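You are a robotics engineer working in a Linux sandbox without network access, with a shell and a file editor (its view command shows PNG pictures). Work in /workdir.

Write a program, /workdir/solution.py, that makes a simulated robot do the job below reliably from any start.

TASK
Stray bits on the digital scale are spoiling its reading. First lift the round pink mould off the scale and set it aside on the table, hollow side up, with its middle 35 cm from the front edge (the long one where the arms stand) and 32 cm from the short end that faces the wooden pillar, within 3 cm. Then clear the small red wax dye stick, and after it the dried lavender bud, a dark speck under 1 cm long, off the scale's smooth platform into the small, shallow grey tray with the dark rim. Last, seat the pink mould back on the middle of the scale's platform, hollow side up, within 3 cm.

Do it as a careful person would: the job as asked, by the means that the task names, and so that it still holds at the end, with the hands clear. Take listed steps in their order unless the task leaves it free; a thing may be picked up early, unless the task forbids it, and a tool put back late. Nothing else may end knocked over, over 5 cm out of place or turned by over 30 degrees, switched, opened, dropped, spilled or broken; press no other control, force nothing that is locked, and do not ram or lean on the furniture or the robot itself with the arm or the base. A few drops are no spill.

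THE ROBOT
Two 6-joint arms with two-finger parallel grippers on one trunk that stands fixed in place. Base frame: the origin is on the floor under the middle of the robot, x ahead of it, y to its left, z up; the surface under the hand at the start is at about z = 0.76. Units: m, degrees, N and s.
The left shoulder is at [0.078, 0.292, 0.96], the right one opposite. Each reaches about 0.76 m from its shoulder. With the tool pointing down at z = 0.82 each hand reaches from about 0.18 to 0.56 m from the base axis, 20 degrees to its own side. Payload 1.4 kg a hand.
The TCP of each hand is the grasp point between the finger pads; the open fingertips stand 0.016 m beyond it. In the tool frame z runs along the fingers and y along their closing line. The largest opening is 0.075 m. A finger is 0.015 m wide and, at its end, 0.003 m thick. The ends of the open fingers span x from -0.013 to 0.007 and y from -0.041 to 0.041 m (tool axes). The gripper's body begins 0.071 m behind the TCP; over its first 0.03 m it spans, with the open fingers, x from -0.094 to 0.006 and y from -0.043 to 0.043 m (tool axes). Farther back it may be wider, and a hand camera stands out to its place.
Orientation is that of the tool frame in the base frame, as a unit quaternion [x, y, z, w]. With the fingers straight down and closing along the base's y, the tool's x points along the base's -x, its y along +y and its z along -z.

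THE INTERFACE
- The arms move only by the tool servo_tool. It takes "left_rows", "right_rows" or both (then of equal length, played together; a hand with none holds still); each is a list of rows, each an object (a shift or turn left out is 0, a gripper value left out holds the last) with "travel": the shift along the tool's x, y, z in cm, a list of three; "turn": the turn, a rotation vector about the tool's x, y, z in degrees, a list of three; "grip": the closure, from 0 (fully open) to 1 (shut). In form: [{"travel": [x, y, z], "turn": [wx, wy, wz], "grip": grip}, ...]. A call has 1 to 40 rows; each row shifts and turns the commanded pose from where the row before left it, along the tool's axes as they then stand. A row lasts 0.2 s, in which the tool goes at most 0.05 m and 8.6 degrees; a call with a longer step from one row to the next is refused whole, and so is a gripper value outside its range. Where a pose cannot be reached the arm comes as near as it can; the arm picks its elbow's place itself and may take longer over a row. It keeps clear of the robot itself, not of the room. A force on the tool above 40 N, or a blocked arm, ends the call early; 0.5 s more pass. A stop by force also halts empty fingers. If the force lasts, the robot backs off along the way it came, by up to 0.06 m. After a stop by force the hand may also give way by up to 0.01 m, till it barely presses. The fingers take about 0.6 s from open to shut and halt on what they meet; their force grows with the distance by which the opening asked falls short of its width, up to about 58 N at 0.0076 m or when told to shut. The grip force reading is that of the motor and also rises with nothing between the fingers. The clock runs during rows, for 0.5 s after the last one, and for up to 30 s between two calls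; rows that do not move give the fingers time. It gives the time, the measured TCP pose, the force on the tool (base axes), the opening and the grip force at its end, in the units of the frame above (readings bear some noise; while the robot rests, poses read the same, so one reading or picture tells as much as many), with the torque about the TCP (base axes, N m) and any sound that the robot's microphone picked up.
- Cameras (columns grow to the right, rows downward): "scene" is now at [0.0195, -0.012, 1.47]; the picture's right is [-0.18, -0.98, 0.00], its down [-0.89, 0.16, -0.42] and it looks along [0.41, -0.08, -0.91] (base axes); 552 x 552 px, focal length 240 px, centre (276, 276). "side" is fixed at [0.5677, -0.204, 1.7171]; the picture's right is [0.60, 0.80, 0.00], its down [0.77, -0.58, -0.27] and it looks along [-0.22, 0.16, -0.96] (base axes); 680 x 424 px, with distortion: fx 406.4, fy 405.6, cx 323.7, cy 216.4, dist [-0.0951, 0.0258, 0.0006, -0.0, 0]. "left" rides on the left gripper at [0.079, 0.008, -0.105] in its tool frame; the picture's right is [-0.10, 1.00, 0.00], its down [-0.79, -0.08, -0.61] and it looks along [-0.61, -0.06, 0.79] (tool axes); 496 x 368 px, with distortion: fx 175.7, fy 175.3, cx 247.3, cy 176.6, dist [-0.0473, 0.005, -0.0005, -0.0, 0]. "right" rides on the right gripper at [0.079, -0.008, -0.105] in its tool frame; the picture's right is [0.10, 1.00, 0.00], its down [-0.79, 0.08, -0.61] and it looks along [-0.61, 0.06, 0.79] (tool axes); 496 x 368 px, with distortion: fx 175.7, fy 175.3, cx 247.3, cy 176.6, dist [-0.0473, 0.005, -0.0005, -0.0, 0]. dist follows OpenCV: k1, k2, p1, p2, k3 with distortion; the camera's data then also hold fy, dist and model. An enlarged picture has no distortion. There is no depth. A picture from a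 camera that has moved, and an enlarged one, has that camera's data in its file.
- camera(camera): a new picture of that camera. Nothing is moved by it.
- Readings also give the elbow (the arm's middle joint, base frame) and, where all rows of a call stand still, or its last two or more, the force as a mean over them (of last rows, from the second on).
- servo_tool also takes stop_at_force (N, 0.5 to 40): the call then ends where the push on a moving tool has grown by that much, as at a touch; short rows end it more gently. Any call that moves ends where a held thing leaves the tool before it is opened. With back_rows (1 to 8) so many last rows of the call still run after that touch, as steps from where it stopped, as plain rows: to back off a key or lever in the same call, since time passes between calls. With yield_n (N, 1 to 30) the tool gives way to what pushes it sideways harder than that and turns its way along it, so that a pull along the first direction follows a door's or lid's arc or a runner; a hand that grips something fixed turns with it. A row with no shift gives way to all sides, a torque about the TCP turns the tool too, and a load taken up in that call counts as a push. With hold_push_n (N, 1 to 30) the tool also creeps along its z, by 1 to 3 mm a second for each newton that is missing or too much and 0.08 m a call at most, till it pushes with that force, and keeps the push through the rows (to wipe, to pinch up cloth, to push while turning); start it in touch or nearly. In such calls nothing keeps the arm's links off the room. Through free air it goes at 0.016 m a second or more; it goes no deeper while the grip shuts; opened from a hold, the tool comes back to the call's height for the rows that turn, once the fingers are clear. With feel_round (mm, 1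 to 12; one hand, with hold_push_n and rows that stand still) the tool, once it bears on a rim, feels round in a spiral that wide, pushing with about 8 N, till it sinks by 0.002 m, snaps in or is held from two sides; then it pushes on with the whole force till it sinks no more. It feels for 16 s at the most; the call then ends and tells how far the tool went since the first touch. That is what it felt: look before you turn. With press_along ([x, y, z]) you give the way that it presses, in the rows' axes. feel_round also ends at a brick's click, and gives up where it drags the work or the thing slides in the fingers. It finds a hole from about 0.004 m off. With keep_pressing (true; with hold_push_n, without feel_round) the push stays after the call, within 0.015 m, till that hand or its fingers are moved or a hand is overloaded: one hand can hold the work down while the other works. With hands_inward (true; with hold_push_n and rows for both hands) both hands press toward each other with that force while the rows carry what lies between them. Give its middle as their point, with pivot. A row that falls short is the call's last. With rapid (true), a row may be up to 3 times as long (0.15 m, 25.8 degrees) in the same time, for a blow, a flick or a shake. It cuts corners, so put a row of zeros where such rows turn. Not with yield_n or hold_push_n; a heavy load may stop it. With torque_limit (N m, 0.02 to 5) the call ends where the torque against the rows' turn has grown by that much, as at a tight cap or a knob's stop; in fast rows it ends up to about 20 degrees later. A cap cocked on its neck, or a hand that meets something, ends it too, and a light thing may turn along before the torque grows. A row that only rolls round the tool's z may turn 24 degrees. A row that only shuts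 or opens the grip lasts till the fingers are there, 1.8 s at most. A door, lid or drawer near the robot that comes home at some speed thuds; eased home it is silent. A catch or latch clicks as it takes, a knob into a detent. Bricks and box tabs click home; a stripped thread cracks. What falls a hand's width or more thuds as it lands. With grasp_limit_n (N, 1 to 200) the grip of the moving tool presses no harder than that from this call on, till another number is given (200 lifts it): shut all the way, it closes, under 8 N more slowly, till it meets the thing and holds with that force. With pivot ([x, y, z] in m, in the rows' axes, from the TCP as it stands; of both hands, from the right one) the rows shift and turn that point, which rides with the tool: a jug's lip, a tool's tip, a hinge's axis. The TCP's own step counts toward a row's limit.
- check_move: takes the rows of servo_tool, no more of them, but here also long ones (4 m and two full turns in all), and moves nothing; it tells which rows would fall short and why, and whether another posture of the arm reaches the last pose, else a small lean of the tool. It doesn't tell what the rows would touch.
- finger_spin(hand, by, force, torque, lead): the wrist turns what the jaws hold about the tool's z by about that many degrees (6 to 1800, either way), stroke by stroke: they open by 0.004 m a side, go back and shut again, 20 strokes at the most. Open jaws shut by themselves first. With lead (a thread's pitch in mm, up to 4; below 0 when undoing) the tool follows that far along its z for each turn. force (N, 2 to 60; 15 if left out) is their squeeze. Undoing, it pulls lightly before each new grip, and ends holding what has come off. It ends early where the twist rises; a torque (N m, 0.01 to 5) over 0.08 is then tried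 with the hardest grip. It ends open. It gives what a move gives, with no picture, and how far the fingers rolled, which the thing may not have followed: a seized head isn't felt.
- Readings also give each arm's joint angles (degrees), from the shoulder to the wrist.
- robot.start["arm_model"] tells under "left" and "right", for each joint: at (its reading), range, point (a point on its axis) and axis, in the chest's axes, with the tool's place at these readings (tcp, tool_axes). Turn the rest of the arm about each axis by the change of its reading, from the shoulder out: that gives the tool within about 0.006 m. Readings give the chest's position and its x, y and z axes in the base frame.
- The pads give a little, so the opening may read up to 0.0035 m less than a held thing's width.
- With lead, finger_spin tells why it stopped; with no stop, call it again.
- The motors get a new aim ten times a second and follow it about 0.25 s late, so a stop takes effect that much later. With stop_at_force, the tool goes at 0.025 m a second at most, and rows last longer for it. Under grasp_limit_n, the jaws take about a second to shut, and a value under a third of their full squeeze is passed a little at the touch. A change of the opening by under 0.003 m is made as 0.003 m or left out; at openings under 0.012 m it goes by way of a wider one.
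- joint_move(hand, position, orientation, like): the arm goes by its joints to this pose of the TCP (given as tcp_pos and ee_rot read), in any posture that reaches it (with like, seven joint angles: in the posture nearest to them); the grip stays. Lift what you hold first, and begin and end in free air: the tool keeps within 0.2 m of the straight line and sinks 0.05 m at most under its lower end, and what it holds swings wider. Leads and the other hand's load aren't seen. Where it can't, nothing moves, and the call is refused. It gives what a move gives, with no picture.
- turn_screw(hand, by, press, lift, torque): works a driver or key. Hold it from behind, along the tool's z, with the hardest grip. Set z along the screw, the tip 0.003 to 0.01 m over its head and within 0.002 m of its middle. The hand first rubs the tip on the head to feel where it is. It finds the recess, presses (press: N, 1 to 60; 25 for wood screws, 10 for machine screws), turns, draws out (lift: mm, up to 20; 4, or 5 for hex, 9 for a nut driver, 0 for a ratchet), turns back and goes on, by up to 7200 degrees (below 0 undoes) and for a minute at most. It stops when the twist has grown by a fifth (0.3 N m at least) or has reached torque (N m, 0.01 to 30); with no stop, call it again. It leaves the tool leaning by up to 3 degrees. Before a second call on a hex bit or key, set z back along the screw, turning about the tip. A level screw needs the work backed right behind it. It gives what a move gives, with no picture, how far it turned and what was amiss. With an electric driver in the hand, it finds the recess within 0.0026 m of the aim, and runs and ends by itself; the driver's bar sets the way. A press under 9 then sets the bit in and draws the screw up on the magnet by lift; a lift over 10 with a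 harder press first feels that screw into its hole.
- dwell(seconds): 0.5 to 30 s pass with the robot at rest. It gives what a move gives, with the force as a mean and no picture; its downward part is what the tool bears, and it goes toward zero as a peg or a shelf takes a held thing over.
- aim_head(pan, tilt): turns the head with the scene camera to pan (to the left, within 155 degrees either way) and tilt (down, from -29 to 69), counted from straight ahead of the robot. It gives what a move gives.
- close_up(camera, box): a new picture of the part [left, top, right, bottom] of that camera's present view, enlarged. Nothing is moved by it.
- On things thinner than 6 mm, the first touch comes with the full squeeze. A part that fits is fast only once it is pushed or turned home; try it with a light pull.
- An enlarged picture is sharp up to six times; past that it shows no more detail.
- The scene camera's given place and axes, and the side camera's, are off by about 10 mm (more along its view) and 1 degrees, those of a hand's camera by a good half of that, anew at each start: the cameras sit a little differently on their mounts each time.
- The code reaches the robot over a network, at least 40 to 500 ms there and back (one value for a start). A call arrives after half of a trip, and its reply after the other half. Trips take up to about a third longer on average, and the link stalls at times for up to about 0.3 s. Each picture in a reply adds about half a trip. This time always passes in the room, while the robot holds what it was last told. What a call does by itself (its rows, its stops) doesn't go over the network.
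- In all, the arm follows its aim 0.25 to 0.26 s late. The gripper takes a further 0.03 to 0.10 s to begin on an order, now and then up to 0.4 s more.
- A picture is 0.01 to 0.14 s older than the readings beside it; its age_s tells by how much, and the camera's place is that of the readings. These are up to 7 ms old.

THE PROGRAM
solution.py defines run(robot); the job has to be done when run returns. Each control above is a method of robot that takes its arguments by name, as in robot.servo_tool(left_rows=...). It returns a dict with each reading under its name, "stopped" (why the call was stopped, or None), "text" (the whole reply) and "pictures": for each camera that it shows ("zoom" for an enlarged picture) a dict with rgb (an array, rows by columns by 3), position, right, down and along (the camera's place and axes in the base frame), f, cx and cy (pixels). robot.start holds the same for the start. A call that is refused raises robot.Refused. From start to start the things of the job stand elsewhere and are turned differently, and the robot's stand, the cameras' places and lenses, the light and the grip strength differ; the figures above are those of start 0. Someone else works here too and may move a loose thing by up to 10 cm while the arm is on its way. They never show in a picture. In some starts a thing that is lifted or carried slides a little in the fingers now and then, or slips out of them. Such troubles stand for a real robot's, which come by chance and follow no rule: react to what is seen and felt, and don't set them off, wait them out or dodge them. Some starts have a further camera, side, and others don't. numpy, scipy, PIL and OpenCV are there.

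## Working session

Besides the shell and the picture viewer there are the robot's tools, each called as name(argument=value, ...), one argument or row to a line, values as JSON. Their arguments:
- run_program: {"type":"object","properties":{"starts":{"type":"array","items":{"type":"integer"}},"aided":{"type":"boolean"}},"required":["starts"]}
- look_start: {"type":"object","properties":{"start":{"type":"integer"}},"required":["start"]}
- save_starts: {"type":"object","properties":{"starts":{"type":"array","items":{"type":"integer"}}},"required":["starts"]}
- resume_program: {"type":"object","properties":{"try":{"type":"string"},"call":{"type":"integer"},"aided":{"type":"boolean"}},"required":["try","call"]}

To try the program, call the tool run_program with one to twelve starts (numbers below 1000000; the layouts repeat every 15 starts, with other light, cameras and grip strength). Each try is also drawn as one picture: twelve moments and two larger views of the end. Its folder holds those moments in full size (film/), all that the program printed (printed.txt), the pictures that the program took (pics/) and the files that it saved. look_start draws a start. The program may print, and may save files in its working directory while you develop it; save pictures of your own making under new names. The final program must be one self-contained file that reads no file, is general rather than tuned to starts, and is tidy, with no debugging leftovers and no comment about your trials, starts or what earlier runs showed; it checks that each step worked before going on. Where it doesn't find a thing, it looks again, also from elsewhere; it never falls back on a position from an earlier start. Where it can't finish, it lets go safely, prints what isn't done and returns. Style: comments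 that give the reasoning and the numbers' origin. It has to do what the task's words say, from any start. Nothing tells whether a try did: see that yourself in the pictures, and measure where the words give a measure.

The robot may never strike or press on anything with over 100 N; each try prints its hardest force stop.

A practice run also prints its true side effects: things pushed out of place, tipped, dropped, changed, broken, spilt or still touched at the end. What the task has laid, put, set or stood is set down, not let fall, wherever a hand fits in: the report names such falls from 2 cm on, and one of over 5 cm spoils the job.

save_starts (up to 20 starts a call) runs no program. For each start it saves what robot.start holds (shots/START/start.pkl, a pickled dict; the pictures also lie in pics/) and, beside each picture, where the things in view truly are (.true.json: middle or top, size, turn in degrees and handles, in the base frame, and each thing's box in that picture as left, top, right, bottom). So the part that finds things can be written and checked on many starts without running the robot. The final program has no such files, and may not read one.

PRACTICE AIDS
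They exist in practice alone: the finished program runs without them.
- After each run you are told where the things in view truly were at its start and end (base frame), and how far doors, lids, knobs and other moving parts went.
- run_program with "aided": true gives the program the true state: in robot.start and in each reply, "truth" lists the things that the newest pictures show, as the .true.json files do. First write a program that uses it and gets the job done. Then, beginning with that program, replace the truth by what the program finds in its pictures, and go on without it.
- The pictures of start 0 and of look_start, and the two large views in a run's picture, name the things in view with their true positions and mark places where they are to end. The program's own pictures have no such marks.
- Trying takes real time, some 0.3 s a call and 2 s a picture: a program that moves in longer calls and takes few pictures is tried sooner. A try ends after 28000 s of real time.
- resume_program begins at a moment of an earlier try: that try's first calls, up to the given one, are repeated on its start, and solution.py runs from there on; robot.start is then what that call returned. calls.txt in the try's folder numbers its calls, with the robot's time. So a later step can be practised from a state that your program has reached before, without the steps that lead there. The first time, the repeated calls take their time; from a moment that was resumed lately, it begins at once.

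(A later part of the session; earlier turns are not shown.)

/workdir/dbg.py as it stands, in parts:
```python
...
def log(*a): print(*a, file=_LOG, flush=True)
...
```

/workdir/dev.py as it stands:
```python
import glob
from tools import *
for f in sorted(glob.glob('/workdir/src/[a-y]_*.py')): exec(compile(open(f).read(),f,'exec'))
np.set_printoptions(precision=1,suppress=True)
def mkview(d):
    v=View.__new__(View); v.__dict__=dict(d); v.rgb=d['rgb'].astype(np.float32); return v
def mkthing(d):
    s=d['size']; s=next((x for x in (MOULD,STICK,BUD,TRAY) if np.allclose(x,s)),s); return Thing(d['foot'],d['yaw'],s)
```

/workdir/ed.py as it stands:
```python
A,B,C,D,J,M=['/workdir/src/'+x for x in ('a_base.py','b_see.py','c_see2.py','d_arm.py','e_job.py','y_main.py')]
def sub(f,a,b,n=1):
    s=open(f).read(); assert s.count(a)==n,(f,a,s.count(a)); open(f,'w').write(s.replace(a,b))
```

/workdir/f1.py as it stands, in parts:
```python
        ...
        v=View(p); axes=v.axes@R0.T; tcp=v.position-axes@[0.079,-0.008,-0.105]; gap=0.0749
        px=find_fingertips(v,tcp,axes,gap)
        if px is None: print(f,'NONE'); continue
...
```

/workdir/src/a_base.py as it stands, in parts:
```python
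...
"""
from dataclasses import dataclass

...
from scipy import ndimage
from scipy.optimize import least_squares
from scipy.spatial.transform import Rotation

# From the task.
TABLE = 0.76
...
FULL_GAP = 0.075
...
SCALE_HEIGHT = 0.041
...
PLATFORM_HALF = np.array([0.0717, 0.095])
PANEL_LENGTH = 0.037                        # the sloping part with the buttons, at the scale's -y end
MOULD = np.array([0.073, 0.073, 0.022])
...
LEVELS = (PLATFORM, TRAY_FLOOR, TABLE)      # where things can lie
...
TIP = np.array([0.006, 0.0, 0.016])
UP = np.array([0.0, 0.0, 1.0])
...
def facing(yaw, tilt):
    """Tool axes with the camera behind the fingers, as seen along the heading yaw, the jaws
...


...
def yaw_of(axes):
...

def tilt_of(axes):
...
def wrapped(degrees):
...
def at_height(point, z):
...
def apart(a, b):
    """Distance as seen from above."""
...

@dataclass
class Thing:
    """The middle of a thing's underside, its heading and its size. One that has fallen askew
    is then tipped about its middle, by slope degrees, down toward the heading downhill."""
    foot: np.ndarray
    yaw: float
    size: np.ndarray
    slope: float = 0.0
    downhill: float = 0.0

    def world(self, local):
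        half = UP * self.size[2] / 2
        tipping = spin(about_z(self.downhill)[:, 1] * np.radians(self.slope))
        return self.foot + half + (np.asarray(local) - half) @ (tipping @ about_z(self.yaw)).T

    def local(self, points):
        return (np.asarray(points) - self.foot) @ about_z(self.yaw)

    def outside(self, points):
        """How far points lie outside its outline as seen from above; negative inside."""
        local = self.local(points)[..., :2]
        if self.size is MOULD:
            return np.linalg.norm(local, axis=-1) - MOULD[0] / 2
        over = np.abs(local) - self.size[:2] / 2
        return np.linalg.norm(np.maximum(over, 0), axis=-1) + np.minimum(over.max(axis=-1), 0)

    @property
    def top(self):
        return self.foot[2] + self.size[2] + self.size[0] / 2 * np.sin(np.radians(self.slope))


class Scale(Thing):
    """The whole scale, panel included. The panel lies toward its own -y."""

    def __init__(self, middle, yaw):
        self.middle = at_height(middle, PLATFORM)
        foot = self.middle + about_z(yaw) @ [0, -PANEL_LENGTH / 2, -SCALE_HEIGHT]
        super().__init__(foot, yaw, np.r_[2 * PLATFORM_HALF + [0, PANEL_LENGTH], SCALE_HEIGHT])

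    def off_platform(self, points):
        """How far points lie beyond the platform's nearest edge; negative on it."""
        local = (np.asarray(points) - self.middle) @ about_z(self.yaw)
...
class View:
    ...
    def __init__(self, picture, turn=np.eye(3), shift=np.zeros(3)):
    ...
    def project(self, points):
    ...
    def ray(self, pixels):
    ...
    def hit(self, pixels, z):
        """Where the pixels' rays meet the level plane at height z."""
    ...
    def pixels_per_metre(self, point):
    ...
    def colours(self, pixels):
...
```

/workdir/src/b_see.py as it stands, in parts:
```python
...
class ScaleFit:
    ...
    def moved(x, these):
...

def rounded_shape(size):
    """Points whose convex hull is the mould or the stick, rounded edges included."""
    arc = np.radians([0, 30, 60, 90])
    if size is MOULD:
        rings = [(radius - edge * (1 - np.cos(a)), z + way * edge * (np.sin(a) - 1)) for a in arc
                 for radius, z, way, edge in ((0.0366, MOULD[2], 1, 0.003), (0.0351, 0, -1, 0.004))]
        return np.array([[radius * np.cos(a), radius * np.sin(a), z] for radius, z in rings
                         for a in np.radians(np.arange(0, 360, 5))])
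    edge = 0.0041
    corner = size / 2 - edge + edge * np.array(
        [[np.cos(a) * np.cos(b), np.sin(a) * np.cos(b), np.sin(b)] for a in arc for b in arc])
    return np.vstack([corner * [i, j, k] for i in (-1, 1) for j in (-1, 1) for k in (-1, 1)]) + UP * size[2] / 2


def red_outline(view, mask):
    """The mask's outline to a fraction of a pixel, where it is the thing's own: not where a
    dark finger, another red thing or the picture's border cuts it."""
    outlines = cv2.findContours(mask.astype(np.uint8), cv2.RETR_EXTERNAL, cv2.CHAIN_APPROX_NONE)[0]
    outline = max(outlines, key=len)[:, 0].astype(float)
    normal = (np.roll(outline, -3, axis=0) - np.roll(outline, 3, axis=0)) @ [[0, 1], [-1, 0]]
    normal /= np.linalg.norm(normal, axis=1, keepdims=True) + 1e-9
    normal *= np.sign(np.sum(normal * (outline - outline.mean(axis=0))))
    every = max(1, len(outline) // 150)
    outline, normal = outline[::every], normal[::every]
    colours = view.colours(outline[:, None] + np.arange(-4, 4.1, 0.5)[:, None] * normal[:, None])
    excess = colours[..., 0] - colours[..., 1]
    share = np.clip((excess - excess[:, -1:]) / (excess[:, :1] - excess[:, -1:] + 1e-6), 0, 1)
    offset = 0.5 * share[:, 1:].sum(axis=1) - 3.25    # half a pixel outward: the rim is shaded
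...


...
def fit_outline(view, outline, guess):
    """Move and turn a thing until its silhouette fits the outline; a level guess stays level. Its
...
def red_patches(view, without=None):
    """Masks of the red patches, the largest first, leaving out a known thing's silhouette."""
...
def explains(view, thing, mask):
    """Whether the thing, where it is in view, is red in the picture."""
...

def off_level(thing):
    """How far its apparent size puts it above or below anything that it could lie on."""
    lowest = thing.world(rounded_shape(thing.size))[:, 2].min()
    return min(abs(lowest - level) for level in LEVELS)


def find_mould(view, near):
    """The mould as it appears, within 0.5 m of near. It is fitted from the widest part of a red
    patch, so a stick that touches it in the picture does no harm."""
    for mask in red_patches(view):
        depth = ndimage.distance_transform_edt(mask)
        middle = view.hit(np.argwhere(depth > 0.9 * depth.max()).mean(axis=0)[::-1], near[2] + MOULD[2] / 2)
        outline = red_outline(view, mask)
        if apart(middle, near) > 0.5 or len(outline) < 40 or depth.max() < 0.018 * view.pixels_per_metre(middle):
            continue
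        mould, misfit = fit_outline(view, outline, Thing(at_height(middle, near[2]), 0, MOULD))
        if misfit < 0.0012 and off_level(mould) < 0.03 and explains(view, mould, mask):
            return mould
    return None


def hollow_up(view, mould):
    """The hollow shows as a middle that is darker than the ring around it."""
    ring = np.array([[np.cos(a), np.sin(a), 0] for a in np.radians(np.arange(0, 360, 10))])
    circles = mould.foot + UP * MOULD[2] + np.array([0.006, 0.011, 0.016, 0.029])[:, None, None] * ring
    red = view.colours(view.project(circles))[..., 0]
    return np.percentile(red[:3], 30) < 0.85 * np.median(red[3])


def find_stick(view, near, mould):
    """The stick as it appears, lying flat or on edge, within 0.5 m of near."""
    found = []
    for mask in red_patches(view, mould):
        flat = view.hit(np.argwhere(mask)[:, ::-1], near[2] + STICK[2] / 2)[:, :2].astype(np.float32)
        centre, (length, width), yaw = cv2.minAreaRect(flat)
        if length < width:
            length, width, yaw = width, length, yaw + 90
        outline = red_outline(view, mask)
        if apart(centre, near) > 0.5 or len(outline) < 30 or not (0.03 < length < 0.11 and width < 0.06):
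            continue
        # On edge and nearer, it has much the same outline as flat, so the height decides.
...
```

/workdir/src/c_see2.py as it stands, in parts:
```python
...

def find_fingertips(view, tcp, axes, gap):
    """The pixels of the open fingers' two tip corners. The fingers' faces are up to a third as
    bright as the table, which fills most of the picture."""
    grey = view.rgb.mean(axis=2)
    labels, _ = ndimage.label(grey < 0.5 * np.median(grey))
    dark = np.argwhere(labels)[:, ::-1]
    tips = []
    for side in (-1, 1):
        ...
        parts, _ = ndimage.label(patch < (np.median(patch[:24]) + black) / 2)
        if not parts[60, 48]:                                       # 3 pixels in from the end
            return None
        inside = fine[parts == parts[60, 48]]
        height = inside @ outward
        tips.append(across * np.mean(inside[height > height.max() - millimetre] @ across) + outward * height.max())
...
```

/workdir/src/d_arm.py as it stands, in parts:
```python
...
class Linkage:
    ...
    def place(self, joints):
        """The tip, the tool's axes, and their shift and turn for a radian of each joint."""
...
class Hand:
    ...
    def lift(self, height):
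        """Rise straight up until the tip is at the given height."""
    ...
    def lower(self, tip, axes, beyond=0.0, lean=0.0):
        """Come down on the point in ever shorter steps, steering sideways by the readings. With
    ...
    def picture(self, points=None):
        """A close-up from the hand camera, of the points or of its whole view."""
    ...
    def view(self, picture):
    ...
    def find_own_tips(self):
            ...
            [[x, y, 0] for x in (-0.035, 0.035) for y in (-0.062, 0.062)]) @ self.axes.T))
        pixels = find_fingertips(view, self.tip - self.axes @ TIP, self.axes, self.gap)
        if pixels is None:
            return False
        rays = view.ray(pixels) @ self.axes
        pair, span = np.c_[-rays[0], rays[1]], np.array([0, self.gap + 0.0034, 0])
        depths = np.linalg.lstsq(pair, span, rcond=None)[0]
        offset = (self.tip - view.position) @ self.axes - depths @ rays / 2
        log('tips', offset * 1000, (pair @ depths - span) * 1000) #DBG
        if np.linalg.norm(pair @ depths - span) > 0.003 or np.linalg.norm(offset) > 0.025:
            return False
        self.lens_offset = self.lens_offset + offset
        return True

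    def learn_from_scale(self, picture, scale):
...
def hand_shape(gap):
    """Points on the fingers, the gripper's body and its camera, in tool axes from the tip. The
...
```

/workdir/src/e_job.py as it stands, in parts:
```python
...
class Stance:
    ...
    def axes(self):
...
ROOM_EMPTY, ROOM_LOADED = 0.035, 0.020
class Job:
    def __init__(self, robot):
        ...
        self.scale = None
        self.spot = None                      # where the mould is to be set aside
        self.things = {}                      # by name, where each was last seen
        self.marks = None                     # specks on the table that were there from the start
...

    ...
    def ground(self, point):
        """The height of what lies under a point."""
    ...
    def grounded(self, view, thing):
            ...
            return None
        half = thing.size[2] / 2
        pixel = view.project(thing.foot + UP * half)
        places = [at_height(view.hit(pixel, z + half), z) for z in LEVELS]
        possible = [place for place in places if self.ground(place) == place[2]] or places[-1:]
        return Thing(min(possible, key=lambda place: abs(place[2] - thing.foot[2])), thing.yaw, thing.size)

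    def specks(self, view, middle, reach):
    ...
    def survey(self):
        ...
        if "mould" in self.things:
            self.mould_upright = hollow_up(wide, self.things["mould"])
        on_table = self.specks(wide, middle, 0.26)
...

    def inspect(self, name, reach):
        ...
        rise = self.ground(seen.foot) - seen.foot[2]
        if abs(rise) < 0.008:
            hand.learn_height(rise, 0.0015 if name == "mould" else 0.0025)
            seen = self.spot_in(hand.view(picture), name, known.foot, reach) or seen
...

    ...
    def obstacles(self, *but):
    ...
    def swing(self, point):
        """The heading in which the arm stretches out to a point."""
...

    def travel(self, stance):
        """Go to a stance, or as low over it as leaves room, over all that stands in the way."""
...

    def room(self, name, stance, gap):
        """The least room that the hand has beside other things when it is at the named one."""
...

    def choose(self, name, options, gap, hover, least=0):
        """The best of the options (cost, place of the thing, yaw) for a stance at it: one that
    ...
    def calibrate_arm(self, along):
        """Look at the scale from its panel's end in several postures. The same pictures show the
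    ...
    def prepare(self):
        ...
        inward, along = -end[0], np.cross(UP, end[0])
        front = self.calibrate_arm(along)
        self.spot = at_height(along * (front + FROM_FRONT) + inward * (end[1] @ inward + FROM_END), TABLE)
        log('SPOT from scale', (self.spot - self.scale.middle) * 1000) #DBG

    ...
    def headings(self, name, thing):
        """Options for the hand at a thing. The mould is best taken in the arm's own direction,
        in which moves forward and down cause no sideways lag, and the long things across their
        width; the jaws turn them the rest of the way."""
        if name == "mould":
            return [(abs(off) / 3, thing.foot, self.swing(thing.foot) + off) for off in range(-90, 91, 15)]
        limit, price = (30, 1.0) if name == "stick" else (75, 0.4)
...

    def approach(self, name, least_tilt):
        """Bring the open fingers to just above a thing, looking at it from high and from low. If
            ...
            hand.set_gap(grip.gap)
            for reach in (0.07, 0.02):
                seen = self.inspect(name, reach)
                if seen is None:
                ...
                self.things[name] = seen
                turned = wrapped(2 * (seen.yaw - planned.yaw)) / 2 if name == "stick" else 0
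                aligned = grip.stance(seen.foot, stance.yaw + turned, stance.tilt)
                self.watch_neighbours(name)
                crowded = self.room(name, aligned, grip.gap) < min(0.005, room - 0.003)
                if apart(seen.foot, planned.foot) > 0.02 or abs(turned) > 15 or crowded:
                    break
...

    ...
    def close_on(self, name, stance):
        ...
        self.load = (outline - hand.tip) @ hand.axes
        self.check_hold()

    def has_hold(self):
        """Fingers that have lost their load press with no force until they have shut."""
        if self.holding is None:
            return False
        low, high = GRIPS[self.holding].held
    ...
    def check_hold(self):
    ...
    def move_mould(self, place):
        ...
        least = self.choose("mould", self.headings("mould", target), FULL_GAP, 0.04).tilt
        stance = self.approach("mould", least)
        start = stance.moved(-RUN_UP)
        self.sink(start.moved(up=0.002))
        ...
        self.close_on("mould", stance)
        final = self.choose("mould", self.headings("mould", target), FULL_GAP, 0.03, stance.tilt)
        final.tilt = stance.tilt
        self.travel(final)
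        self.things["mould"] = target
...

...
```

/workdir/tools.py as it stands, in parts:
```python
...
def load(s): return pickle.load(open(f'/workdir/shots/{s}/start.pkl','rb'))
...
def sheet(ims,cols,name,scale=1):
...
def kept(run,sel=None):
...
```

View /workdir/runs/014_start19/pics/015_zoom.png

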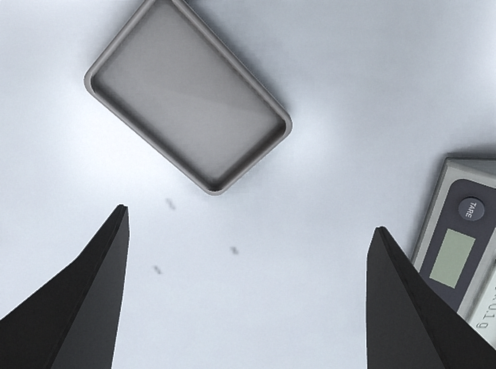

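```bash
cd /workdir && python - <<'E'
from ed import *
sub(C,'''def find_fingertips(view, tcp, axes, gap):
    """The pixels of the open fingers' two tip corners. The fingers' faces are up to a third as
    bright as the table, which fills most of the picture."""
    grey = view.rgb.mean(axis=2)
    labels, _ = ndimage.label(grey < 0.5 * np.median(grey))
''','''def find_fingertips(view, tcp, axes, gap, darkness):
    """The pixels of the open fingers' two tip corners. The fingers are taken to be what has less
    than the share darkness of the brightness of the table, which fills most of the picture."""
    grey = view.rgb.mean(axis=2)
    labels, _ = ndimage.label(grey < darkness * np.median(grey))
''')
sub(C,'''        if not parts[60, 48]:                                       # 3 pixels in from the end
            return None
        inside = fine[parts == parts[60, 48]]
''','''        if not parts[48, 48] or np.any(parts[0] == parts[48, 48]):  # it does not end here
            return None
        inside = fine[parts == parts[48, 48]]
''')
sub(D,'''        pixels = find_fingertips(view, self.tip - self.axes @ TIP, self.axes, self.gap)
        if pixels is None:
            return False
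        rays = view.ray(pixels) @ self.axes
        pair, span = np.c_[-rays[0], rays[1]], np.array([0, self.gap + 0.0034, 0])
        depths = np.linalg.lstsq(pair, span, rcond=None)[0]
        offset = (self.tip - view.position) @ self.axes - depths @ rays / 2
        log('tips', offset * 1000, (pair @ depths - span) * 1000) #DBG
        if np.linalg.norm(pair @ depths - span) > 0.003 or np.linalg.norm(offset) > 0.025:
            return False
        self.lens_offset = self.lens_offset + offset
        return True
''','''        # The fingers' faces are up to a third as bright as the table, depending on the light.
        for darkness in (0.45, 0.33, 0.22):
            pixels = find_fingertips(view, self.tip - self.axes @ TIP, self.axes, self.gap, darkness)
            if pixels is None:
                continue
            rays = view.ray(pixels) @ self.axes
            pair, span = np.c_[-rays[0], rays[1]], np.array([0, self.gap + 0.0034, 0])
            depths = np.linalg.lstsq(pair, span, rcond=None)[0]
            offset = (self.tip - view.position) @ self.axes - depths @ rays / 2
            log('tips', offset * 1000, (pair @ depths - span) * 1000, darkness) #DBG
            if np.linalg.norm(pair @ depths - span) < 0.002 and np.linalg.norm(offset) < 0.025:
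                self.lens_offset = self.lens_offset + offset
                return True
        return False
''')
s=open('f1.py').read()
s=s[:s.index("        px=find_f")]+'''        out=[]
        for dk in (0.45,0.33,0.22):
            px=find_fingertips(v,tcp,axes,gap,dk)
            if px is None: out.append('NONE'); continue
            rays=v.ray(px)@axes; pair,span=np.c_[-rays[0],rays[1]],np.array([0,gap+0.0034,0]); d=np.linalg.lstsq(pair,span,rcond=None)[0]
            off=(tcp+axes@TIP-v.position)@axes-d@rays/2
            out.append('%s %.1f'%(off*1000,1000*np.linalg.norm(pair@d-span)))
        print(f[5:-14],*out,sep=' | '); k+=1
'''
open('f1.py','w').write(s)
E
python f1.py
```

```text
011_start1/pic | [-4.5  1.8  6.4] 0.5 | [-4.5  1.8  6.4] 0.5 | [-4.4  1.8  6.4] 0.5
012_start2/pic | [-8.2  2.7 12. ] 0.1 | [-8.2  2.7 12. ] 0.1 | [-8.2  2.7 12. ] 0.1
012_start3/pic | [-1.6  2.1  0.1] 0.6 | [-1.6  2.1  0.1] 0.6 | [-1.6  2.1  0.1] 0.6
012_start4/pic | [ 0.5  2.5 -0. ] 0.2 | [ 0.5  2.5 -0.1] 0.2 | [ 0.5  2.5 -0.1] 0.2
012_start5/pic | [ 3.1  0.4 -4.1] 0.2 | [ 3.1  0.4 -4.1] 0.2 | NONE
012_start8/pic | [  6.7   0.8 -10.2] 0.6 | [  6.7   0.8 -10.2] 0.6 | [  6.7   0.8 -10.2] 0.6
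012_start9/pic | [ 2.8  3.3 -3.3] 0.5 | [ 2.8  3.3 -3.3] 0.5 | [ 2.8  3.3 -3.3] 0.5
013_start10/pic | [-4.1 -1.1  7.2] 0.0 | [-4.1 -1.1  7.2] 0.0 | [-4.1 -1.1  7.2] 0.0
013_start11/pic | [-3.   4.7  5.7] 1.0 | [-3.   4.7  5.7] 1.0 | [-3.   4.7  5.8] 1.1
013_start13/pic | [ 5.9 -1.6 -4. ] 0.1 | [ 5.9 -1.6 -4. ] 0.1 | [ 5.9 -1.6 -4. ] 0.1
013_start14/pic | [-7.1  2.9  5.8] 0.6 | [-7.1  2.9  5.8] 0.6 | NONE
013_start6/pic | [ 3.8 -3.7  6.3] 0.3 | [ 3.8 -3.7  6.3] 0.3 | [ 3.8 -3.7  6.3] 0.2
013_start7/pic | [-0.4 -1.9 -3.4] 0.3 | [-0.4 -1.9 -3.4] 0.3 | [-0.4 -1.9 -3.4] 0.3
014_start15/pic | [ 1.2 -3.9 -2.8] 0.5 | [ 1.2 -3.9 -2.8] 0.5 | [ 1.2 -3.9 -2.8] 0.5
014_start16/pic | [-1.3  0.8 -8.1] 1.1 | [-1.3  0.8 -8.1] 1.1 | [-1.2  0.8 -8.1] 1.1
014_start17/pic | [  3.3   4.9 -11.5] 0.0 | [  3.3   4.9 -11.5] 0.0 | [  3.3   4.9 -11.5] 0.1
014_start18/pic | [-0.8  4.1  9.4] 0.5 | [-0.8  4.1  9.4] 0.5 | [-0.8  4.1  9.4] 0.5
014_start19/pic | NONE | [ 2.7 -3.7 -0.7] 0.1 | [ 2.7 -3.7 -0.7] 0.2
014_start20/pic | [ 4.9  4.1 -8.5] 0.2 | [ 4.9  4.1 -8.5] 0.2 | [ 4.9  4.1 -8.5] 0.2
014_start21/pic | [ 1.4 -1.8  0.8] 0.5 | [ 1.4 -1.8  0.8] 0.5 | [ 1.4 -1.8  0.8] 0.5
014_start22/pic | [-7.7 -1.8  8.3] 0.1 | [-7.7 -1.8  8.3] 0.1 | [-7.7 -1.8  8.3] 0.2
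014_start25/pic | [0.8 3.2 4.5] 0.2 | [0.8 3.2 4.5] 0.2 | [0.8 3.2 4.5] 0.2
014_start26/pic | [ 5.3  6.5 -0.3] 0.2 | [ 5.3  6.5 -0.3] 0.2 | [ 5.3  6.5 -0.3] 0.2
014_start26/pic | [ 5.3  6.5 -0.3] 0.2 | [ 5.3  6.5 -0.3] 0.2 | [ 5.3  6.5 -0.3] 0.2
014_start26/pic | [ 5.3  6.5 -0.3] 0.2 | [ 5.3  6.5 -0.3] 0.2 | [ 5.3  6.5 -0.3] 0.2
014_start26/pic | [ 5.3  6.5 -0.3] 0.2 | [ 5.3  6.5 -0.3] 0.2 | [ 5.3  6.5 -0.3] 0.2
014_start27/pic | [  5.9  -5.3 -11.2] 0.1 | [  5.9  -5.3 -11.2] 0.1 | [  5.9  -5.3 -11.2] 0.2
014_start29/pic | [1.3 1.7 5.4] 0.1 | [1.3 1.7 5.4] 0.1 | NONE
```

```bash
cd /workdir && grep -n "left the tool" runs/01*/log.txt | cut -c1-220; sed -n 186,208p runs/014_start20/log.txt | cut -c1-200
```

```text
runs/012_start4/log.txt:204:   t198 n13 tip [ 480.  -116.8  820.5] yaw 24 tilt 7.7 roll 0.1 lag [  80.  -121.    -9.4] el 61 Fz -0.3 gap 46.2 0.1 stopped in row 5 (right hand): the held thing left the tool; the commanded
runs/012_start4/log.txt:205:TROUBLE a move ended early: stopped in row 5 (right hand): the held thing left the tool; the commanded pose is now the measured one
runs/012_start4/log.txt:246:   t241 n2 tip [ 502.1 -146.6  805.8] yaw -11 tilt 4.6 roll -1.0 lag [ -4.1   1.6 -22.6] el 51 Fz -1.3 gap 45.5 0.0 stopped in row 1 (right hand): the held thing left the tool; the commanded p
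runs/012_start4/log.txt:247:TROUBLE a move ended early: stopped in row 1 (right hand): the held thing left the tool; the commanded pose is now the measured one
runs/014_start20/log.txt:203:   t186 n13 tip [442.3 -24.2 818.6] yaw 36 tilt 11.0 roll -0.0 lag [ 55.9 -82.5  -8.3] el 59 Fz 0.7 gap 55.9 0.0 stopped in row 8 (right hand): the held thing left the tool; the commanded pos
runs/014_start20/log.txt:204:TROUBLE a move ended early: stopped in row 8 (right hand): the held thing left the tool; the commanded pose is now the measured one
   t174 n2 tip [ 498.3 -133.7  781.5] yaw 21 tilt 12.3 roll 0.0 lag [6.5 0.6 7.4] el 68 Fz 2.1 gap 75.0 0.1 
   t175 n1 tip [ 495.8 -134.6  775.1] yaw 21 tilt 12.3 roll 0.0 lag [ 6.  -0.1  7.8] el 70 Fz 1.7 gap 75.0 0.0 
   t176 n1 tip [ 495.7 -134.3  770.5] yaw 21 tilt 12.2 roll 0.1 lag [ 6.4 -0.1  6.7] el 70 Fz 1.4 gap 75.0 0.0 
   t177 n1 tip [ 494.3 -134.5  767.9] yaw 21 tilt 12.2 roll 0.1 lag [ 5.5 -0.5  7.1] el 71 Fz 1.9 gap 75.0 0.0 
  inspect mould (array([ 521.2, -124.1,  759.7]), -14.3) was (array([ 521.5, -123.9,  760. ]), -1.8)
  learn [0.  0.  0.3] [0. 0. 0.] -> error [-8.5 -6.2 -0.7] [-1.3 -0.1  1.9]
   t178 n1 tip [ 496.6 -133.   763.5] yaw 21 tilt 11.6 roll 0.0 lag [ 2.2 -1.3  3.3] el 69 Fz 1.5 gap 75.0 0.1 
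   t179 n1 tip [ 503.  -130.6  763.6] yaw 21 tilt 11.8 roll -0.0 lag [ 3.  -1.   2.7] el 66 Fz 0.6 gap 75.0 0.2 
   t179 n1 tip [ 508.6 -128.4  763.9] yaw 21 tilt 11.8 roll -0.0 lag [ 3.  -1.   2.4] el 63 Fz -0.3 gap 75.0 0.0 
   t180 n1 tip [ 514.5 -125.9  764.7] yaw 21 tilt 11.9 roll 0.1 lag [ 3.2 -0.5  2.7] el 59 Fz 1.2 gap 75.0 0.1 
  inspect mould (array([ 521.8, -123.8,  759.3]), -2.2) was (array([ 521. , -124.2,  760. ]), 0.7)
  learn [0.  0.  0.7] [0. 0. 0.] -> error [-8.6 -5.8 -0.9] [-1.3 -0.1  1.9]
   t182 n1 tip [ 514.3 -126.1  765.1] yaw 21 tilt 11.7 roll -0.1 lag [ 3.  -0.8  2.9] el 59 Fz 0.6 gap 70.5 16.5 
 choose mould cost 0 [385.7  57.7 807. ] yaw 48 12
 travel [ 514.3 -126.1  795.6   20.8   11.7] [385.7  57.7 826.3  47.7  12. ] top 826
   t183 n4 tip [ 508.  -128.5  781.7] yaw 21 tilt 9.4 roll -0.2 lag [ -3.4  -3.1 -13.9] el 56 Fz -3.6 gap 70.5 16.4 
   t184 n2 tip [ 507.6 -128.1  798.3] yaw 21 tilt 9.6 roll -0.1 lag [ -3.9  -2.7 -14.1] el 54 Fz -3.4 gap 70.5 16.4 
   t186 n13 tip [442.3 -24.2 818.6] yaw 36 tilt 11.0 roll -0.0 lag [ 55.9 -82.5  -8.3] el 59 Fz 0.7 gap 55.9 0.0 stopped in row 8 (right hand): the held thing left the tool; the commanded pose is now 
TROUBLE a move ended early: stopped in row 8 (right hand): the held thing left the tool; the commanded pose is now the measured one
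   t188 n1 tip [442.7 -25.6 818.7] yaw 36 tilt 10.9 roll -0.2 lag [ 0.4 -1.4  0. ] el 59 Fz -0.3 gap 67.6 0.1 
   t189 n4 tip [442.1 -26.3 848.4] yaw 36 tilt 10.2 roll -0.3 lag [-0.4 -2.1 -8.3] el 52 Fz -1.3 gap 67.6 0.1 
   t190 n1 tip [442.9 -25.7 857.5] yaw 36 tilt 10.3 roll -0.4 lag [ 0.2 -1.6 -7.5] el 50 Fz -2.7 gap 67.6 0.0 
 travel [442.9 -25.7 857.5  35.7  10.3] [ 205. -450.  915.  -30.    0.] top 915
```

```bash
cd /workdir && cat > f2.py <<'E'
from dev import *
import time,sys
from multiprocessing import Pool
def hollow(view,mould):
    ring = np.array([[np.cos(a), np.sin(a), 0] for a in np.radians(np.arange(0, 360, 10))])
    circles = mould.world(UP * MOULD[2] + np.array([0.006, 0.011, 0.016, 0.027,0.031])[:, None, None] * ring)
    red = view.colours(view.project(circles))[..., 0]
    return np.percentile(red[:3],70)/np.percentile(red[3:],15), np.percentile(red[:3], 30)/np.median(red[3:])
def go(a):
    run,n,d,m=a
    view=mkview(d); near=m['known']['foot'] if 'known' in m else np.array([.4,0,.8])
    for mask in red_patches(view)[:1]:
        depth = ndimage.distance_transform_edt(mask)
        middle = view.hit(np.argwhere(depth > 0.9 * depth.max()).mean(axis=0)[::-1], near[2] + MOULD[2] / 2)
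        zoom=view.pixels_per_metre(middle)
        outline = red_outline(view, mask); n0=len(outline)
        if depth.max() < 0.016*zoom: return (run,n,None)
        r=0.7*depth.max()
        away=ndimage.distance_transform_edt(depth<r)
        outline=outline[ndimage.map_coordinates(away,outline.T[::-1],order=0,mode='nearest')<r+0.002*zoom+1]
        t=time.time()
        lv,mf=fit_outline(view, outline, Thing(at_height(middle, near[2]), 0, MOULD))
        fits=[]
        for dh in range(0,360,90):
            th,f=fit_outline(view, outline, Thing(at_height(middle, near[2]), 0, MOULD,35,dh))
            fits.append((f*1000,th.slope,th.downhill,off_level(th)*1000,*hollow(view,th)))
        return (run,n,(n0,len(outline),mf*1000,off_level(lv)*1000,*hollow(view,lv)),sorted(fits))
    return (run,n,None)
jobs=[(os.path.basename(r),*k) for r in sorted(glob.glob('runs/01[1-4]_*')) for k in kept(os.path.basename(r),['wide','mould'])]
cv2.setNumThreads(1)
with Pool(8) as p: res=p.map(go,jobs)
pickle.dump(res,open('f2.pkl','wb')); print(len(res))
E
nproc; time OMP_NUM_THREADS=1 python f2.py && python - <<'E'
import pickle,numpy as np
res=pickle.load(open('/workdir/f2.pkl','rb'))
print([r[:2] for r in res if r[2] is None])
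res=[r for r in res if r[2]]
for kind in('wide','mould'):
    a=np.array([r[2] for r in res if kind in r[1] and not r[0].startswith(('013','014_start20'))]); print(kind,len(a)); np.set_printoptions(precision=2,suppress=True); print(np.percentile(a,[0,5,50,95,99,100],axis=0))
seen={}
for r in res:
    if r[2][2]>0.5 or r[2][4]>1.05:
        seen[r[0],r[1][4:]]=seen.get((r[0],r[1][4:]),0)+1
        if seen[r[0],r[1][4:]]>2: continue
        print(r[0],r[1],'n %d %d level %.2f off %.0f hol %.2f %.2f'%r[2]); last=None
        for f in r[3]:
            if last and abs(f[1]-last[1])<2 and abs(f[2]-last[2])<8: continue
            print('        %.2f slope %.0f dh %.0f off %.0f hol %.2f %.2f'%f); last=f
E
```

```text
2
348
[('012_start2', '028_mould'), ('012_start8', '028_mould'), ('013_start6', '012_wide')]
wide 90
[[143.   143.     0.24   0.01   0.54   0.42]
 [143.   143.     0.25   0.05   0.57   0.45]
 [146.   146.     0.32   0.86   0.62   0.52]
 [172.   172.     0.42   2.52   0.65   0.55]
 [173.   173.     0.47   3.06   0.66   0.56]
 [173.   173.     0.47   3.36   0.66   0.57]]
mould 143
[[ 83.    72.     0.07   0.07   0.47   0.25]
 [ 99.1   93.3    0.11   0.22   0.5    0.3 ]
 [149.   149.     0.23   1.07   0.64   0.39]
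 [282.7  282.7    0.4    3.69   0.87   0.48]
 [293.06 293.06   0.43   4.18   1.06   0.5 ]
 [297.   297.     0.56   5.08   1.19   0.53]]
011_start1 031_mould n 126 126 level 0.39 off 1 hol 1.10 0.48
        0.26 slope 2 dh 118 off 2 hol 1.12 0.47
013_start10 012_wide n 188 144 level 0.84 off 13 hol 0.63 0.50
        0.31 slope 11 dh 97 off 5 hol 0.60 0.50
        1.43 slope 41 dh -170 off 18 hol 1.06 0.55
013_start10 015_mould n 154 111 level 2.03 off 3 hol 0.71 0.40
        0.33 slope 12 dh 94 off 1 hol 0.59 0.38
        2.48 slope 6 dh 44 off 18 hol 0.82 0.43
013_start10 016_wide n 188 144 level 0.85 off 13 hol 0.63 0.52
        0.28 slope 11 dh 98 off 5 hol 0.60 0.50
        1.40 slope 40 dh -170 off 19 hol 1.05 0.54
013_start10 023_mould n 156 111 level 1.79 off 3 hol 0.69 0.39
        0.31 slope 12 dh 94 off 0 hol 0.60 0.37
        2.56 slope 6 dh 43 off 17 hol 0.78 0.43
013_start11 012_wide n 129 129 level 3.80 off 1 hol 0.79 0.53
        0.20 slope 40 dh -90 off 4 hol 0.60 0.51
        0.47 slope 74 dh 132 off 11 hol 2.12 1.37
013_start11 021_mould n 234 230 level 7.64 off 16 hol 1.04 0.56
        0.17 slope 40 dh -89 off 0 hol 0.71 0.49
        0.98 slope 91 dh 114 off 2 hol 2.85 0.97
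013_start11 022_wide n 129 129 level 3.61 off 1 hol 0.80 0.53
        0.20 slope 40 dh -90 off 4 hol 0.61 0.50
        0.44 slope 74 dh 132 off 11 hol 2.11 1.34
013_start11 025_mould n 155 155 level 2.97 off 10 hol 0.76 0.48
        0.24 slope 39 dh -88 off 0 hol 0.70 0.48
        0.38 slope 43 dh -27 off 0 hol 0.76 0.48
013_start13 012_wide n 199 128 level 1.50 off 5 hol 0.67 0.49
        0.24 slope 22 dh -92 off 4 hol 0.60 0.48
        0.97 slope 66 dh 174 off 16 hol 1.78 0.74
        1.41 slope 38 dh 146 off 8 hol 1.11 0.58
013_start13 022_mould n 136 100 level 2.38 off 9 hol 0.47 0.35
        0.19 slope 26 dh -94 off 12 hol 0.54 0.40
        0.38 slope 53 dh -149 off 17 hol 0.63 0.44
013_start13 023_wide n 197 126 level 1.52 off 4 hol 0.67 0.49
        0.23 slope 22 dh -92 off 4 hol 0.59 0.49
        1.36 slope 40 dh 171 off 7 hol 1.03 0.53
013_start13 026_mould n 146 104 level 2.64 off 9 hol 0.46 0.34
        0.20 slope 25 dh -93 off 10 hol 0.52 0.37
        0.55 slope 56 dh -153 off 17 hol 0.63 0.40
014_start15 009_mould n 138 138 level 0.56 off 1 hol 0.56 0.40
        0.17 slope 2 dh -81 off 4 hol 0.58 0.40
        0.47 slope 60 dh 55 off 10 hol 0.70 0.48
014_start16 032_mould n 121 121 level 0.32 off 1 hol 1.19 0.53
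        0.25 slope 2 dh 118 off 2 hol 1.16 0.51
014_start20 033_wide n 133 133 level 5.37 off 13 hol 1.09 0.63
        0.24 slope 43 dh -72 off 7 hol 0.70 0.55
        0.70 slope 87 dh 136 off 4 hol 1.89 1.18
014_start20 037_mould n 171 156 level 7.43 off 1 hol 1.71 0.87
        0.27 slope 43 dh -73 off 2 hol 0.95 0.59
        1.32 slope 110 dh 126 off 2 hol 1.38 1.02
014_start20 038_wide n 133 133 level 5.31 off 13 hol 1.09 0.63
        0.22 slope 43 dh -72 off 7 hol 0.69 0.55
        0.70 slope 87 dh 136 off 4 hol 1.89 1.17
014_start20 042_mould n 187 178 level 9.52 off 3 hol 1.50 1.04
        0.22 slope 43 dh -73 off 2 hol 0.99 0.75
        0.28 slope 136 dh 107 off 0 hol 1.48 1.07
real	2m52.154s
user	4m6.444s
sys	0m3.373s
```

```bash
cd /workdir && python -c "
from dev import *
ims=[]
for r in ['013_start6','013_start7','013_start10','013_start11','013_start13','013_start14']:
    k=kept(r,['wide']); i=k[1][1]['rgb'][100:469,:400].copy(); cv2.putText(i,r,(4,18),0,0.65,(255,255,0),2); ims.append(i)
for r in ['012_start2','012_start8']:
    ims.append(kept(r,['028_mould'])[0][1]['rgb'])
sheet(ims,4,'v/a.png',0.8)
"; grep -h DROP runs/013*/printed.txt; python - <<'E'
import pickle
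for r in pickle.load(open('/workdir/f2.pkl','rb')):
    if r[0] in('013_start7','013_start14') and 'wide' in r[1]: print(r[:3])
E
```

```text
DROP mould 4 15
DROP mould 7 15
DROP mould 5 15
DROP mould 6 15
DROP mould 5 15
DROP mould 9 15
('013_start14', '001_wide', (172, 172, np.float64(0.35308353410555837), np.float64(0.2047985380396744), np.float32(0.5917763), np.float32(0.47444633)))
('013_start14', '012_wide', (200, 133, np.float64(0.28645073196772664), np.float64(1.5549747135569225), np.float32(1.0476134), np.float32(1.0097817)))
('013_start7', '001_wide', (171, 171, np.float64(0.24305610254026822), np.float64(1.6284857451979162), np.float32(0.5739357), np.float32(0.4447705)))
('013_start7', '012_wide', (146, 146, np.float64(0.22506535564798008), np.float64(4.939599663117522), np.float32(1.0249906), np.float32(1.0091739)))
```

View /workdir/v/a.png

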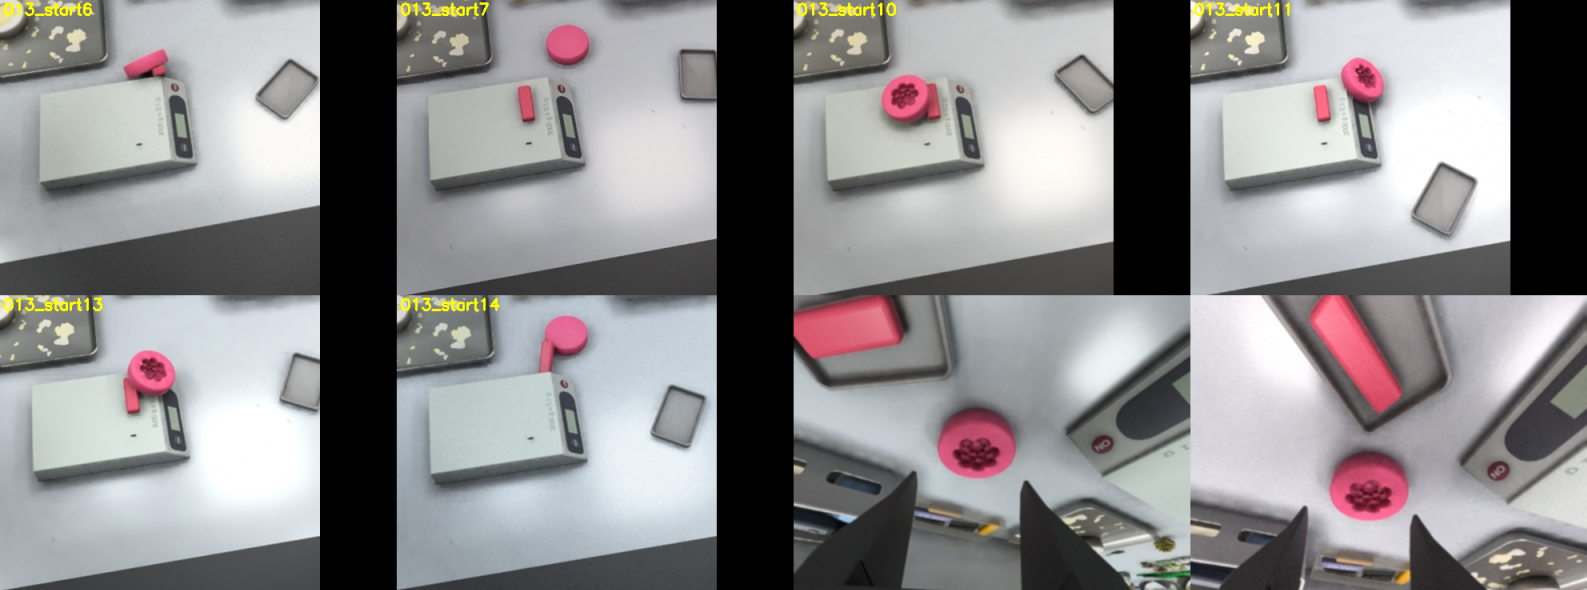

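```bash
cd /workdir && cp -r src src_v2 && python - <<'E'
from ed import *
sub(A,'''from scipy.optimize import least_squares
''','''from scipy.optimize import least_squares
from scipy.sparse.csgraph import dijkstra
''')
sub(A,'''    @property
    def top(self):
        return self.foot[2] + self.size[2] + self.size[0] / 2 * np.sin(np.radians(self.slope))
''','''    @property
    def top(self):
        return self.foot[2] + self.size[2] + self.overhang

    @property
    def bottom(self):
        return self.foot[2] - self.overhang

    @property
    def overhang(self):
        """How much farther it reaches up and down than it would if it lay level."""
        if not self.slope:
            return 0.0
        return self.foot[2] - self.world(rounded_shape(self.size))[:, 2].min()
''')
sub(A,'''        super().__init__(foot, yaw, np.r_[2 * PLATFORM_HALF + [0, PANEL_LENGTH], SCALE_HEIGHT])
''','''        super().__init__(foot, yaw, np.r_[2 * PLATFORM_HALF + [0, PANEL_LENGTH], SCALE_HEIGHT])
        self.panel = Thing(self.world([0, -PLATFORM_HALF[1], 0]), yaw, self.size - [0, 2 * PLATFORM_HALF[1], 0])
''')
s=open(B).read()
i=s.index('def rounded_shape'); j=s.index('def red_outline')
shape=s[i:j]; s=s[:i]+s[j:]
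i=s.index('def off_level'); j=s.index('def find_stick')
s=s[:i]+'''def off_level(thing):
    """How far its apparent size puts it above or below anything that it could lie on."""
    return min(abs(thing.bottom - level) for level in LEVELS)


def hollow_shade(view, mould):
    """The brightness of the mould's middle as a share of that of the ring around it: 0.3 to 0.75
    where the hollow shows, and about 1 on the flat underside."""
    ring = np.array([[np.cos(a), np.sin(a), 0] for a in np.radians(np.arange(0, 360, 10))])
    circles = mould.world(UP * MOULD[2] + np.array([0.006, 0.011, 0.016, 0.029])[:, None, None] * ring)
    red = view.colours(view.project(circles))[..., 0]
    return np.percentile(red[:3], 30) / np.median(red[3])


def find_mould(view, near):
    """The mould as it appears, level or leaning on something, within 0.5 m of near."""
    for mask in red_patches(view):
        depth = ndimage.distance_transform_edt(mask)
        middle = view.hit(np.argwhere(depth > 0.9 * depth.max()).mean(axis=0)[::-1], near[2] + MOULD[2] / 2)
        zoom = view.pixels_per_metre(middle)
        if apart(middle, near) > 0.5 or depth.max() < 0.018 * zoom:
            continue
        # The stick may touch it in the picture, so only the outline of the wide part counts.
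        wide, outline = 0.7 * depth.max(), red_outline(view, mask)
        away = ndimage.map_coordinates(ndimage.distance_transform_edt(depth < wide), outline.T[::-1], order=0)
        outline = outline[away < wide + 0.002 * zoom + 1]
        if len(outline) < 40:
            continue
        foot = at_height(middle, near[2])
        mould, misfit = fit_outline(view, outline, Thing(foot, 0, MOULD))
        # A level mould fits to half a millimetre. Two opposite leans share one outline, and the
        # hollow tells them apart.
        if misfit > 0.0007:
            fits = [fit_outline(view, outline, Thing(foot, 0, MOULD, 35, way)) for way in (0, 90, 180, 270)]
            mould, misfit = min((fit for fit in fits if 6 < fit[0].slope < 75 and fit[1] < 0.6 * misfit),
                                key=lambda fit: fit[1] + 0.001 * hollow_shade(view, fit[0]), default=(mould, misfit))
        if misfit < 0.0015 and off_level(mould) < 0.03 and explains(view, mould, mask):
            return replace(mould, yaw=mould.downhill)
    return None


'''+s[j:]
open(B,'w').write(s)
sub(A,'@dataclass\nclass Thing:',shape+'@dataclass\nclass Thing:')
sub(A,'from dataclasses import dataclass','from dataclasses import dataclass, replace')

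sub(J,'''        half = thing.size[2] / 2
        pixel = view.project(thing.foot + UP * half)
        places = [at_height(view.hit(pixel, z + half), z) for z in LEVELS]
        possible = [place for place in places if self.ground(place) == place[2]] or places[-1:]
        return Thing(min(possible, key=lambda place: abs(place[2] - thing.foot[2])), thing.yaw, thing.size)
''','''        pixel = view.project(thing.foot + UP * thing.size[2] / 2)
        places = [at_height(view.hit(pixel, z + thing.overhang + thing.size[2] / 2), z) for z in LEVELS]
        possible = [place for place in places if thing.slope or self.ground(place) == place[2]] or places[-1:]
        return replace(thing, foot=min(possible, key=lambda place: abs(place[2] - thing.bottom)) + UP * thing.overhang)
''')
sub(J,'hollow_up(wide, self.things["mould"])','hollow_shade(wide, self.things["mould"]) < 0.85')
sub(J,'''        if abs(rise) < 0.008:
''','''        if abs(rise) < 0.008 and not seen.slope:
''')
sub(J,'''        self.spot = None                      # where the mould is to be set aside
''','''        self.front = None                     # the table's front edge: its inward normal and offset
        self.spot = None                      # where the mould is to be set aside
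''')
sub(J,'''        front = self.calibrate_arm(along)
''','''        front = self.calibrate_arm(along)
        self.front = (along, front)
''')
s=open(J).read()
i=s.index('    def travel('); j=s.index('    def room(')
s=s[:i]+'''    def route(self, start, end):
        """The corners of the way for a load. One that slips over flat, bare ground lands as it
        hangs, but an edge or another thing may tip it over, and the panel has buttons. So a
        centimetre over any of these counts as much as a detour of 12 cm."""
        radius = self.things[self.holding].size[0] / 2 + 0.008
        grid = np.mgrid[-0.195:0.16:0.03, -0.33:0.1:0.03, :1].reshape(3, -1).T
        nodes = np.vstack([start, end, self.scale.world(grid)])
        # No farther out than its ends, for the arm's reach and the clutter at the table's back,
        # and 8 cm inside the front edge.
        reach = np.linalg.norm((nodes - self.hand.linkage.point[0])[:, :2], axis=1)
        usable = (reach < reach[:2].max()) & (reach > 0.25) & (nodes @ self.front[0] > self.front[1] + 0.08)
        nodes = np.vstack([nodes[:2], nodes[2:][usable[2:]]])
        points = np.linspace(nodes[:, None], nodes[None], 30)
        risk = 1.0 * ((self.scale.off_platform(points) > -0.015) & (self.scale.outside(points) < radius))
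        for thing in (self.scale.panel, *self.obstacles(self.holding, "bud")[1:]):
            risk += thing.outside(points) < radius
        length = np.linalg.norm((points[-1] - points[0])[..., :2], axis=-1)
        # Each leg costs 3 cm, which keeps the corners few.
        before = dijkstra(length * (1 + 12 * risk.mean(axis=0)) + 0.03, indices=1, return_predecessors=True)[1]
        way = [0]
        while way[-1] != 1:
            way.append(before[way[-1]])
        log(' route', *[(node - self.scale.middle)[:2] * 1000 for node in nodes[way]]) #DBG
        return nodes[way]

    def travel(self, stance):
        """Go to a stance, or as low over it as leaves room, over all that stands in the way."""
        hand = self.hand
        shape = np.vstack([hand_shape(hand.gap), self.load if self.holding else np.zeros(3)])
        room = ROOM_LOADED if self.holding else ROOM_EMPTY
        corners = np.array([hand.tip, stance.tip])
        if self.holding and apart(*corners) > 0.08:
            corners = self.route(*corners)
        run = np.r_[0, np.cumsum(np.linalg.norm(np.diff(corners, axis=0), axis=1) + 1e-6)]
        # Headings count from the arm's own, so that the wrist never rolls the long way round.
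        leans = [(wrapped(yaw_of(hand.axes) - self.swing(hand.tip)), tilt_of(hand.axes)),
                 (wrapped(stance.yaw - self.swing(stance.tip)), stance.tilt)]
        count = int(max(run[-1] / 0.02, abs(leans[1][0] - leans[0][0]) / 5.5)) + 2
        tips = np.column_stack([np.interp(np.linspace(0, run[-1], count), run, values) for values in corners.T])
        way = [(tip, facing(self.swing(tip) + off, tilt)) for tip, (off, tilt) in zip(tips, np.linspace(*leans, count))]
        for tip, axes in way:
            points = tip + shape @ axes.T
            tops = np.max([np.where(thing.outside(points) < 0.012, thing.top, TABLE)
                           for thing in self.obstacles(self.holding)], axis=0)
            tip[2] += max(0, np.max(tops + room - points[:, 2]))
        # Climb and sink by 15 mm a step at most.
        distance = np.abs(np.subtract.outer(np.arange(count), np.arange(count)))
        tips[:, 2] = np.max(tips[:, 2] - 0.015 * distance, axis=1)
        log(' travel', tips[0] * 1000, tips[-1] * 1000, 'yaw %.0f tilt %.0f' % (stance.yaw, stance.tilt), 'top %.0f' % (1000 * tips[:, 2].max())) #DBG
        hand.lift(tips[0, 2])
        hand.go(way[1:], 0.026)

'''+s[j:]
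open(J,'w').write(s)
sub(J,'''        width; the jaws turn them the rest of the way."""
        if name == "mould":
''','''        width; the jaws turn them the rest of the way. A leaning mould fits between the fingers
        only across its slope."""
        if name == "mould" and thing.slope:
            return [(abs(off) * 2 + price, thing.foot, thing.downhill + side + off)
                    for side, price in ((180, 0), (0, 15)) for off in (0, -8, 8, -16, 16)]
        if name == "mould":
''')
sub(J,'''            for reach in (0.07, 0.02):
''','''            for reach in (0.1, 0.02):
''')
sub(J,'''if name == "stick" else 0
                aligned''','''if name == "stick" or seen.slope else 0
                tipped = abs(seen.slope - planned.slope) > 6
                aligned''')
sub(J,'abs(turned) > 15 or crowded:','abs(turned) > 15 or tipped or crowded:')
sub(J,'''        self.check_hold()
        borne = hand.lower(stance.tip, stance.axes, beyond=0.012)
''','''        self.check_hold()
        # What was taken leaning may still hang askew, and so lower.
        hang = -np.min(self.load @ stance.axes[2])
        stance = stance.moved(up=max(0, self.ground(stance.tip) + hang - stance.tip[2]))
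        borne = hand.lower(stance.tip, stance.axes, beyond=0.012)
''')
sub(J,'''        stance = self.approach("mould", least)
''','''        stance = self.approach("mould", max(least, min(int(self.things["mould"].slope), 27)))
''')
sub(J,'''        final = self.choose("mould", self.headings("mould", target), FULL_GAP, 0.03, stance.tilt)
        final.tilt = stance.tilt
''','''        # The hand keeps its tilt, or changes it so as to level a leaning mould as far as it can.
        tilt = stance.tilt + seen.slope * np.cos(np.radians(seen.downhill - stance.yaw))
        tilt = int(np.clip(tilt, least, max(stance.tilt, 33)))
        final = self.choose("mould", self.headings("mould", target), FULL_GAP, 0.03, tilt)
        final.tilt = tilt
''')
E
grep -n "foot\[2\]" src/*.py
```

```text
src/a_base.py:136:        return self.foot[2] + self.size[2] + self.overhang
src/a_base.py:140:        return self.foot[2] - self.overhang
src/a_base.py:147:        return self.foot[2] - self.world(rounded_shape(self.size))[:, 2].min()
src/e_job.py:175:        rise = self.ground(seen.foot) - seen.foot[2]
src/e_job.py:185:                  and self.things[other].foot[2] == middle[2]]
src/e_job.py:593:        return foot[2] == place[2] and apart(foot, place) < (0.015 if attempt < 2 else 0.022)
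```

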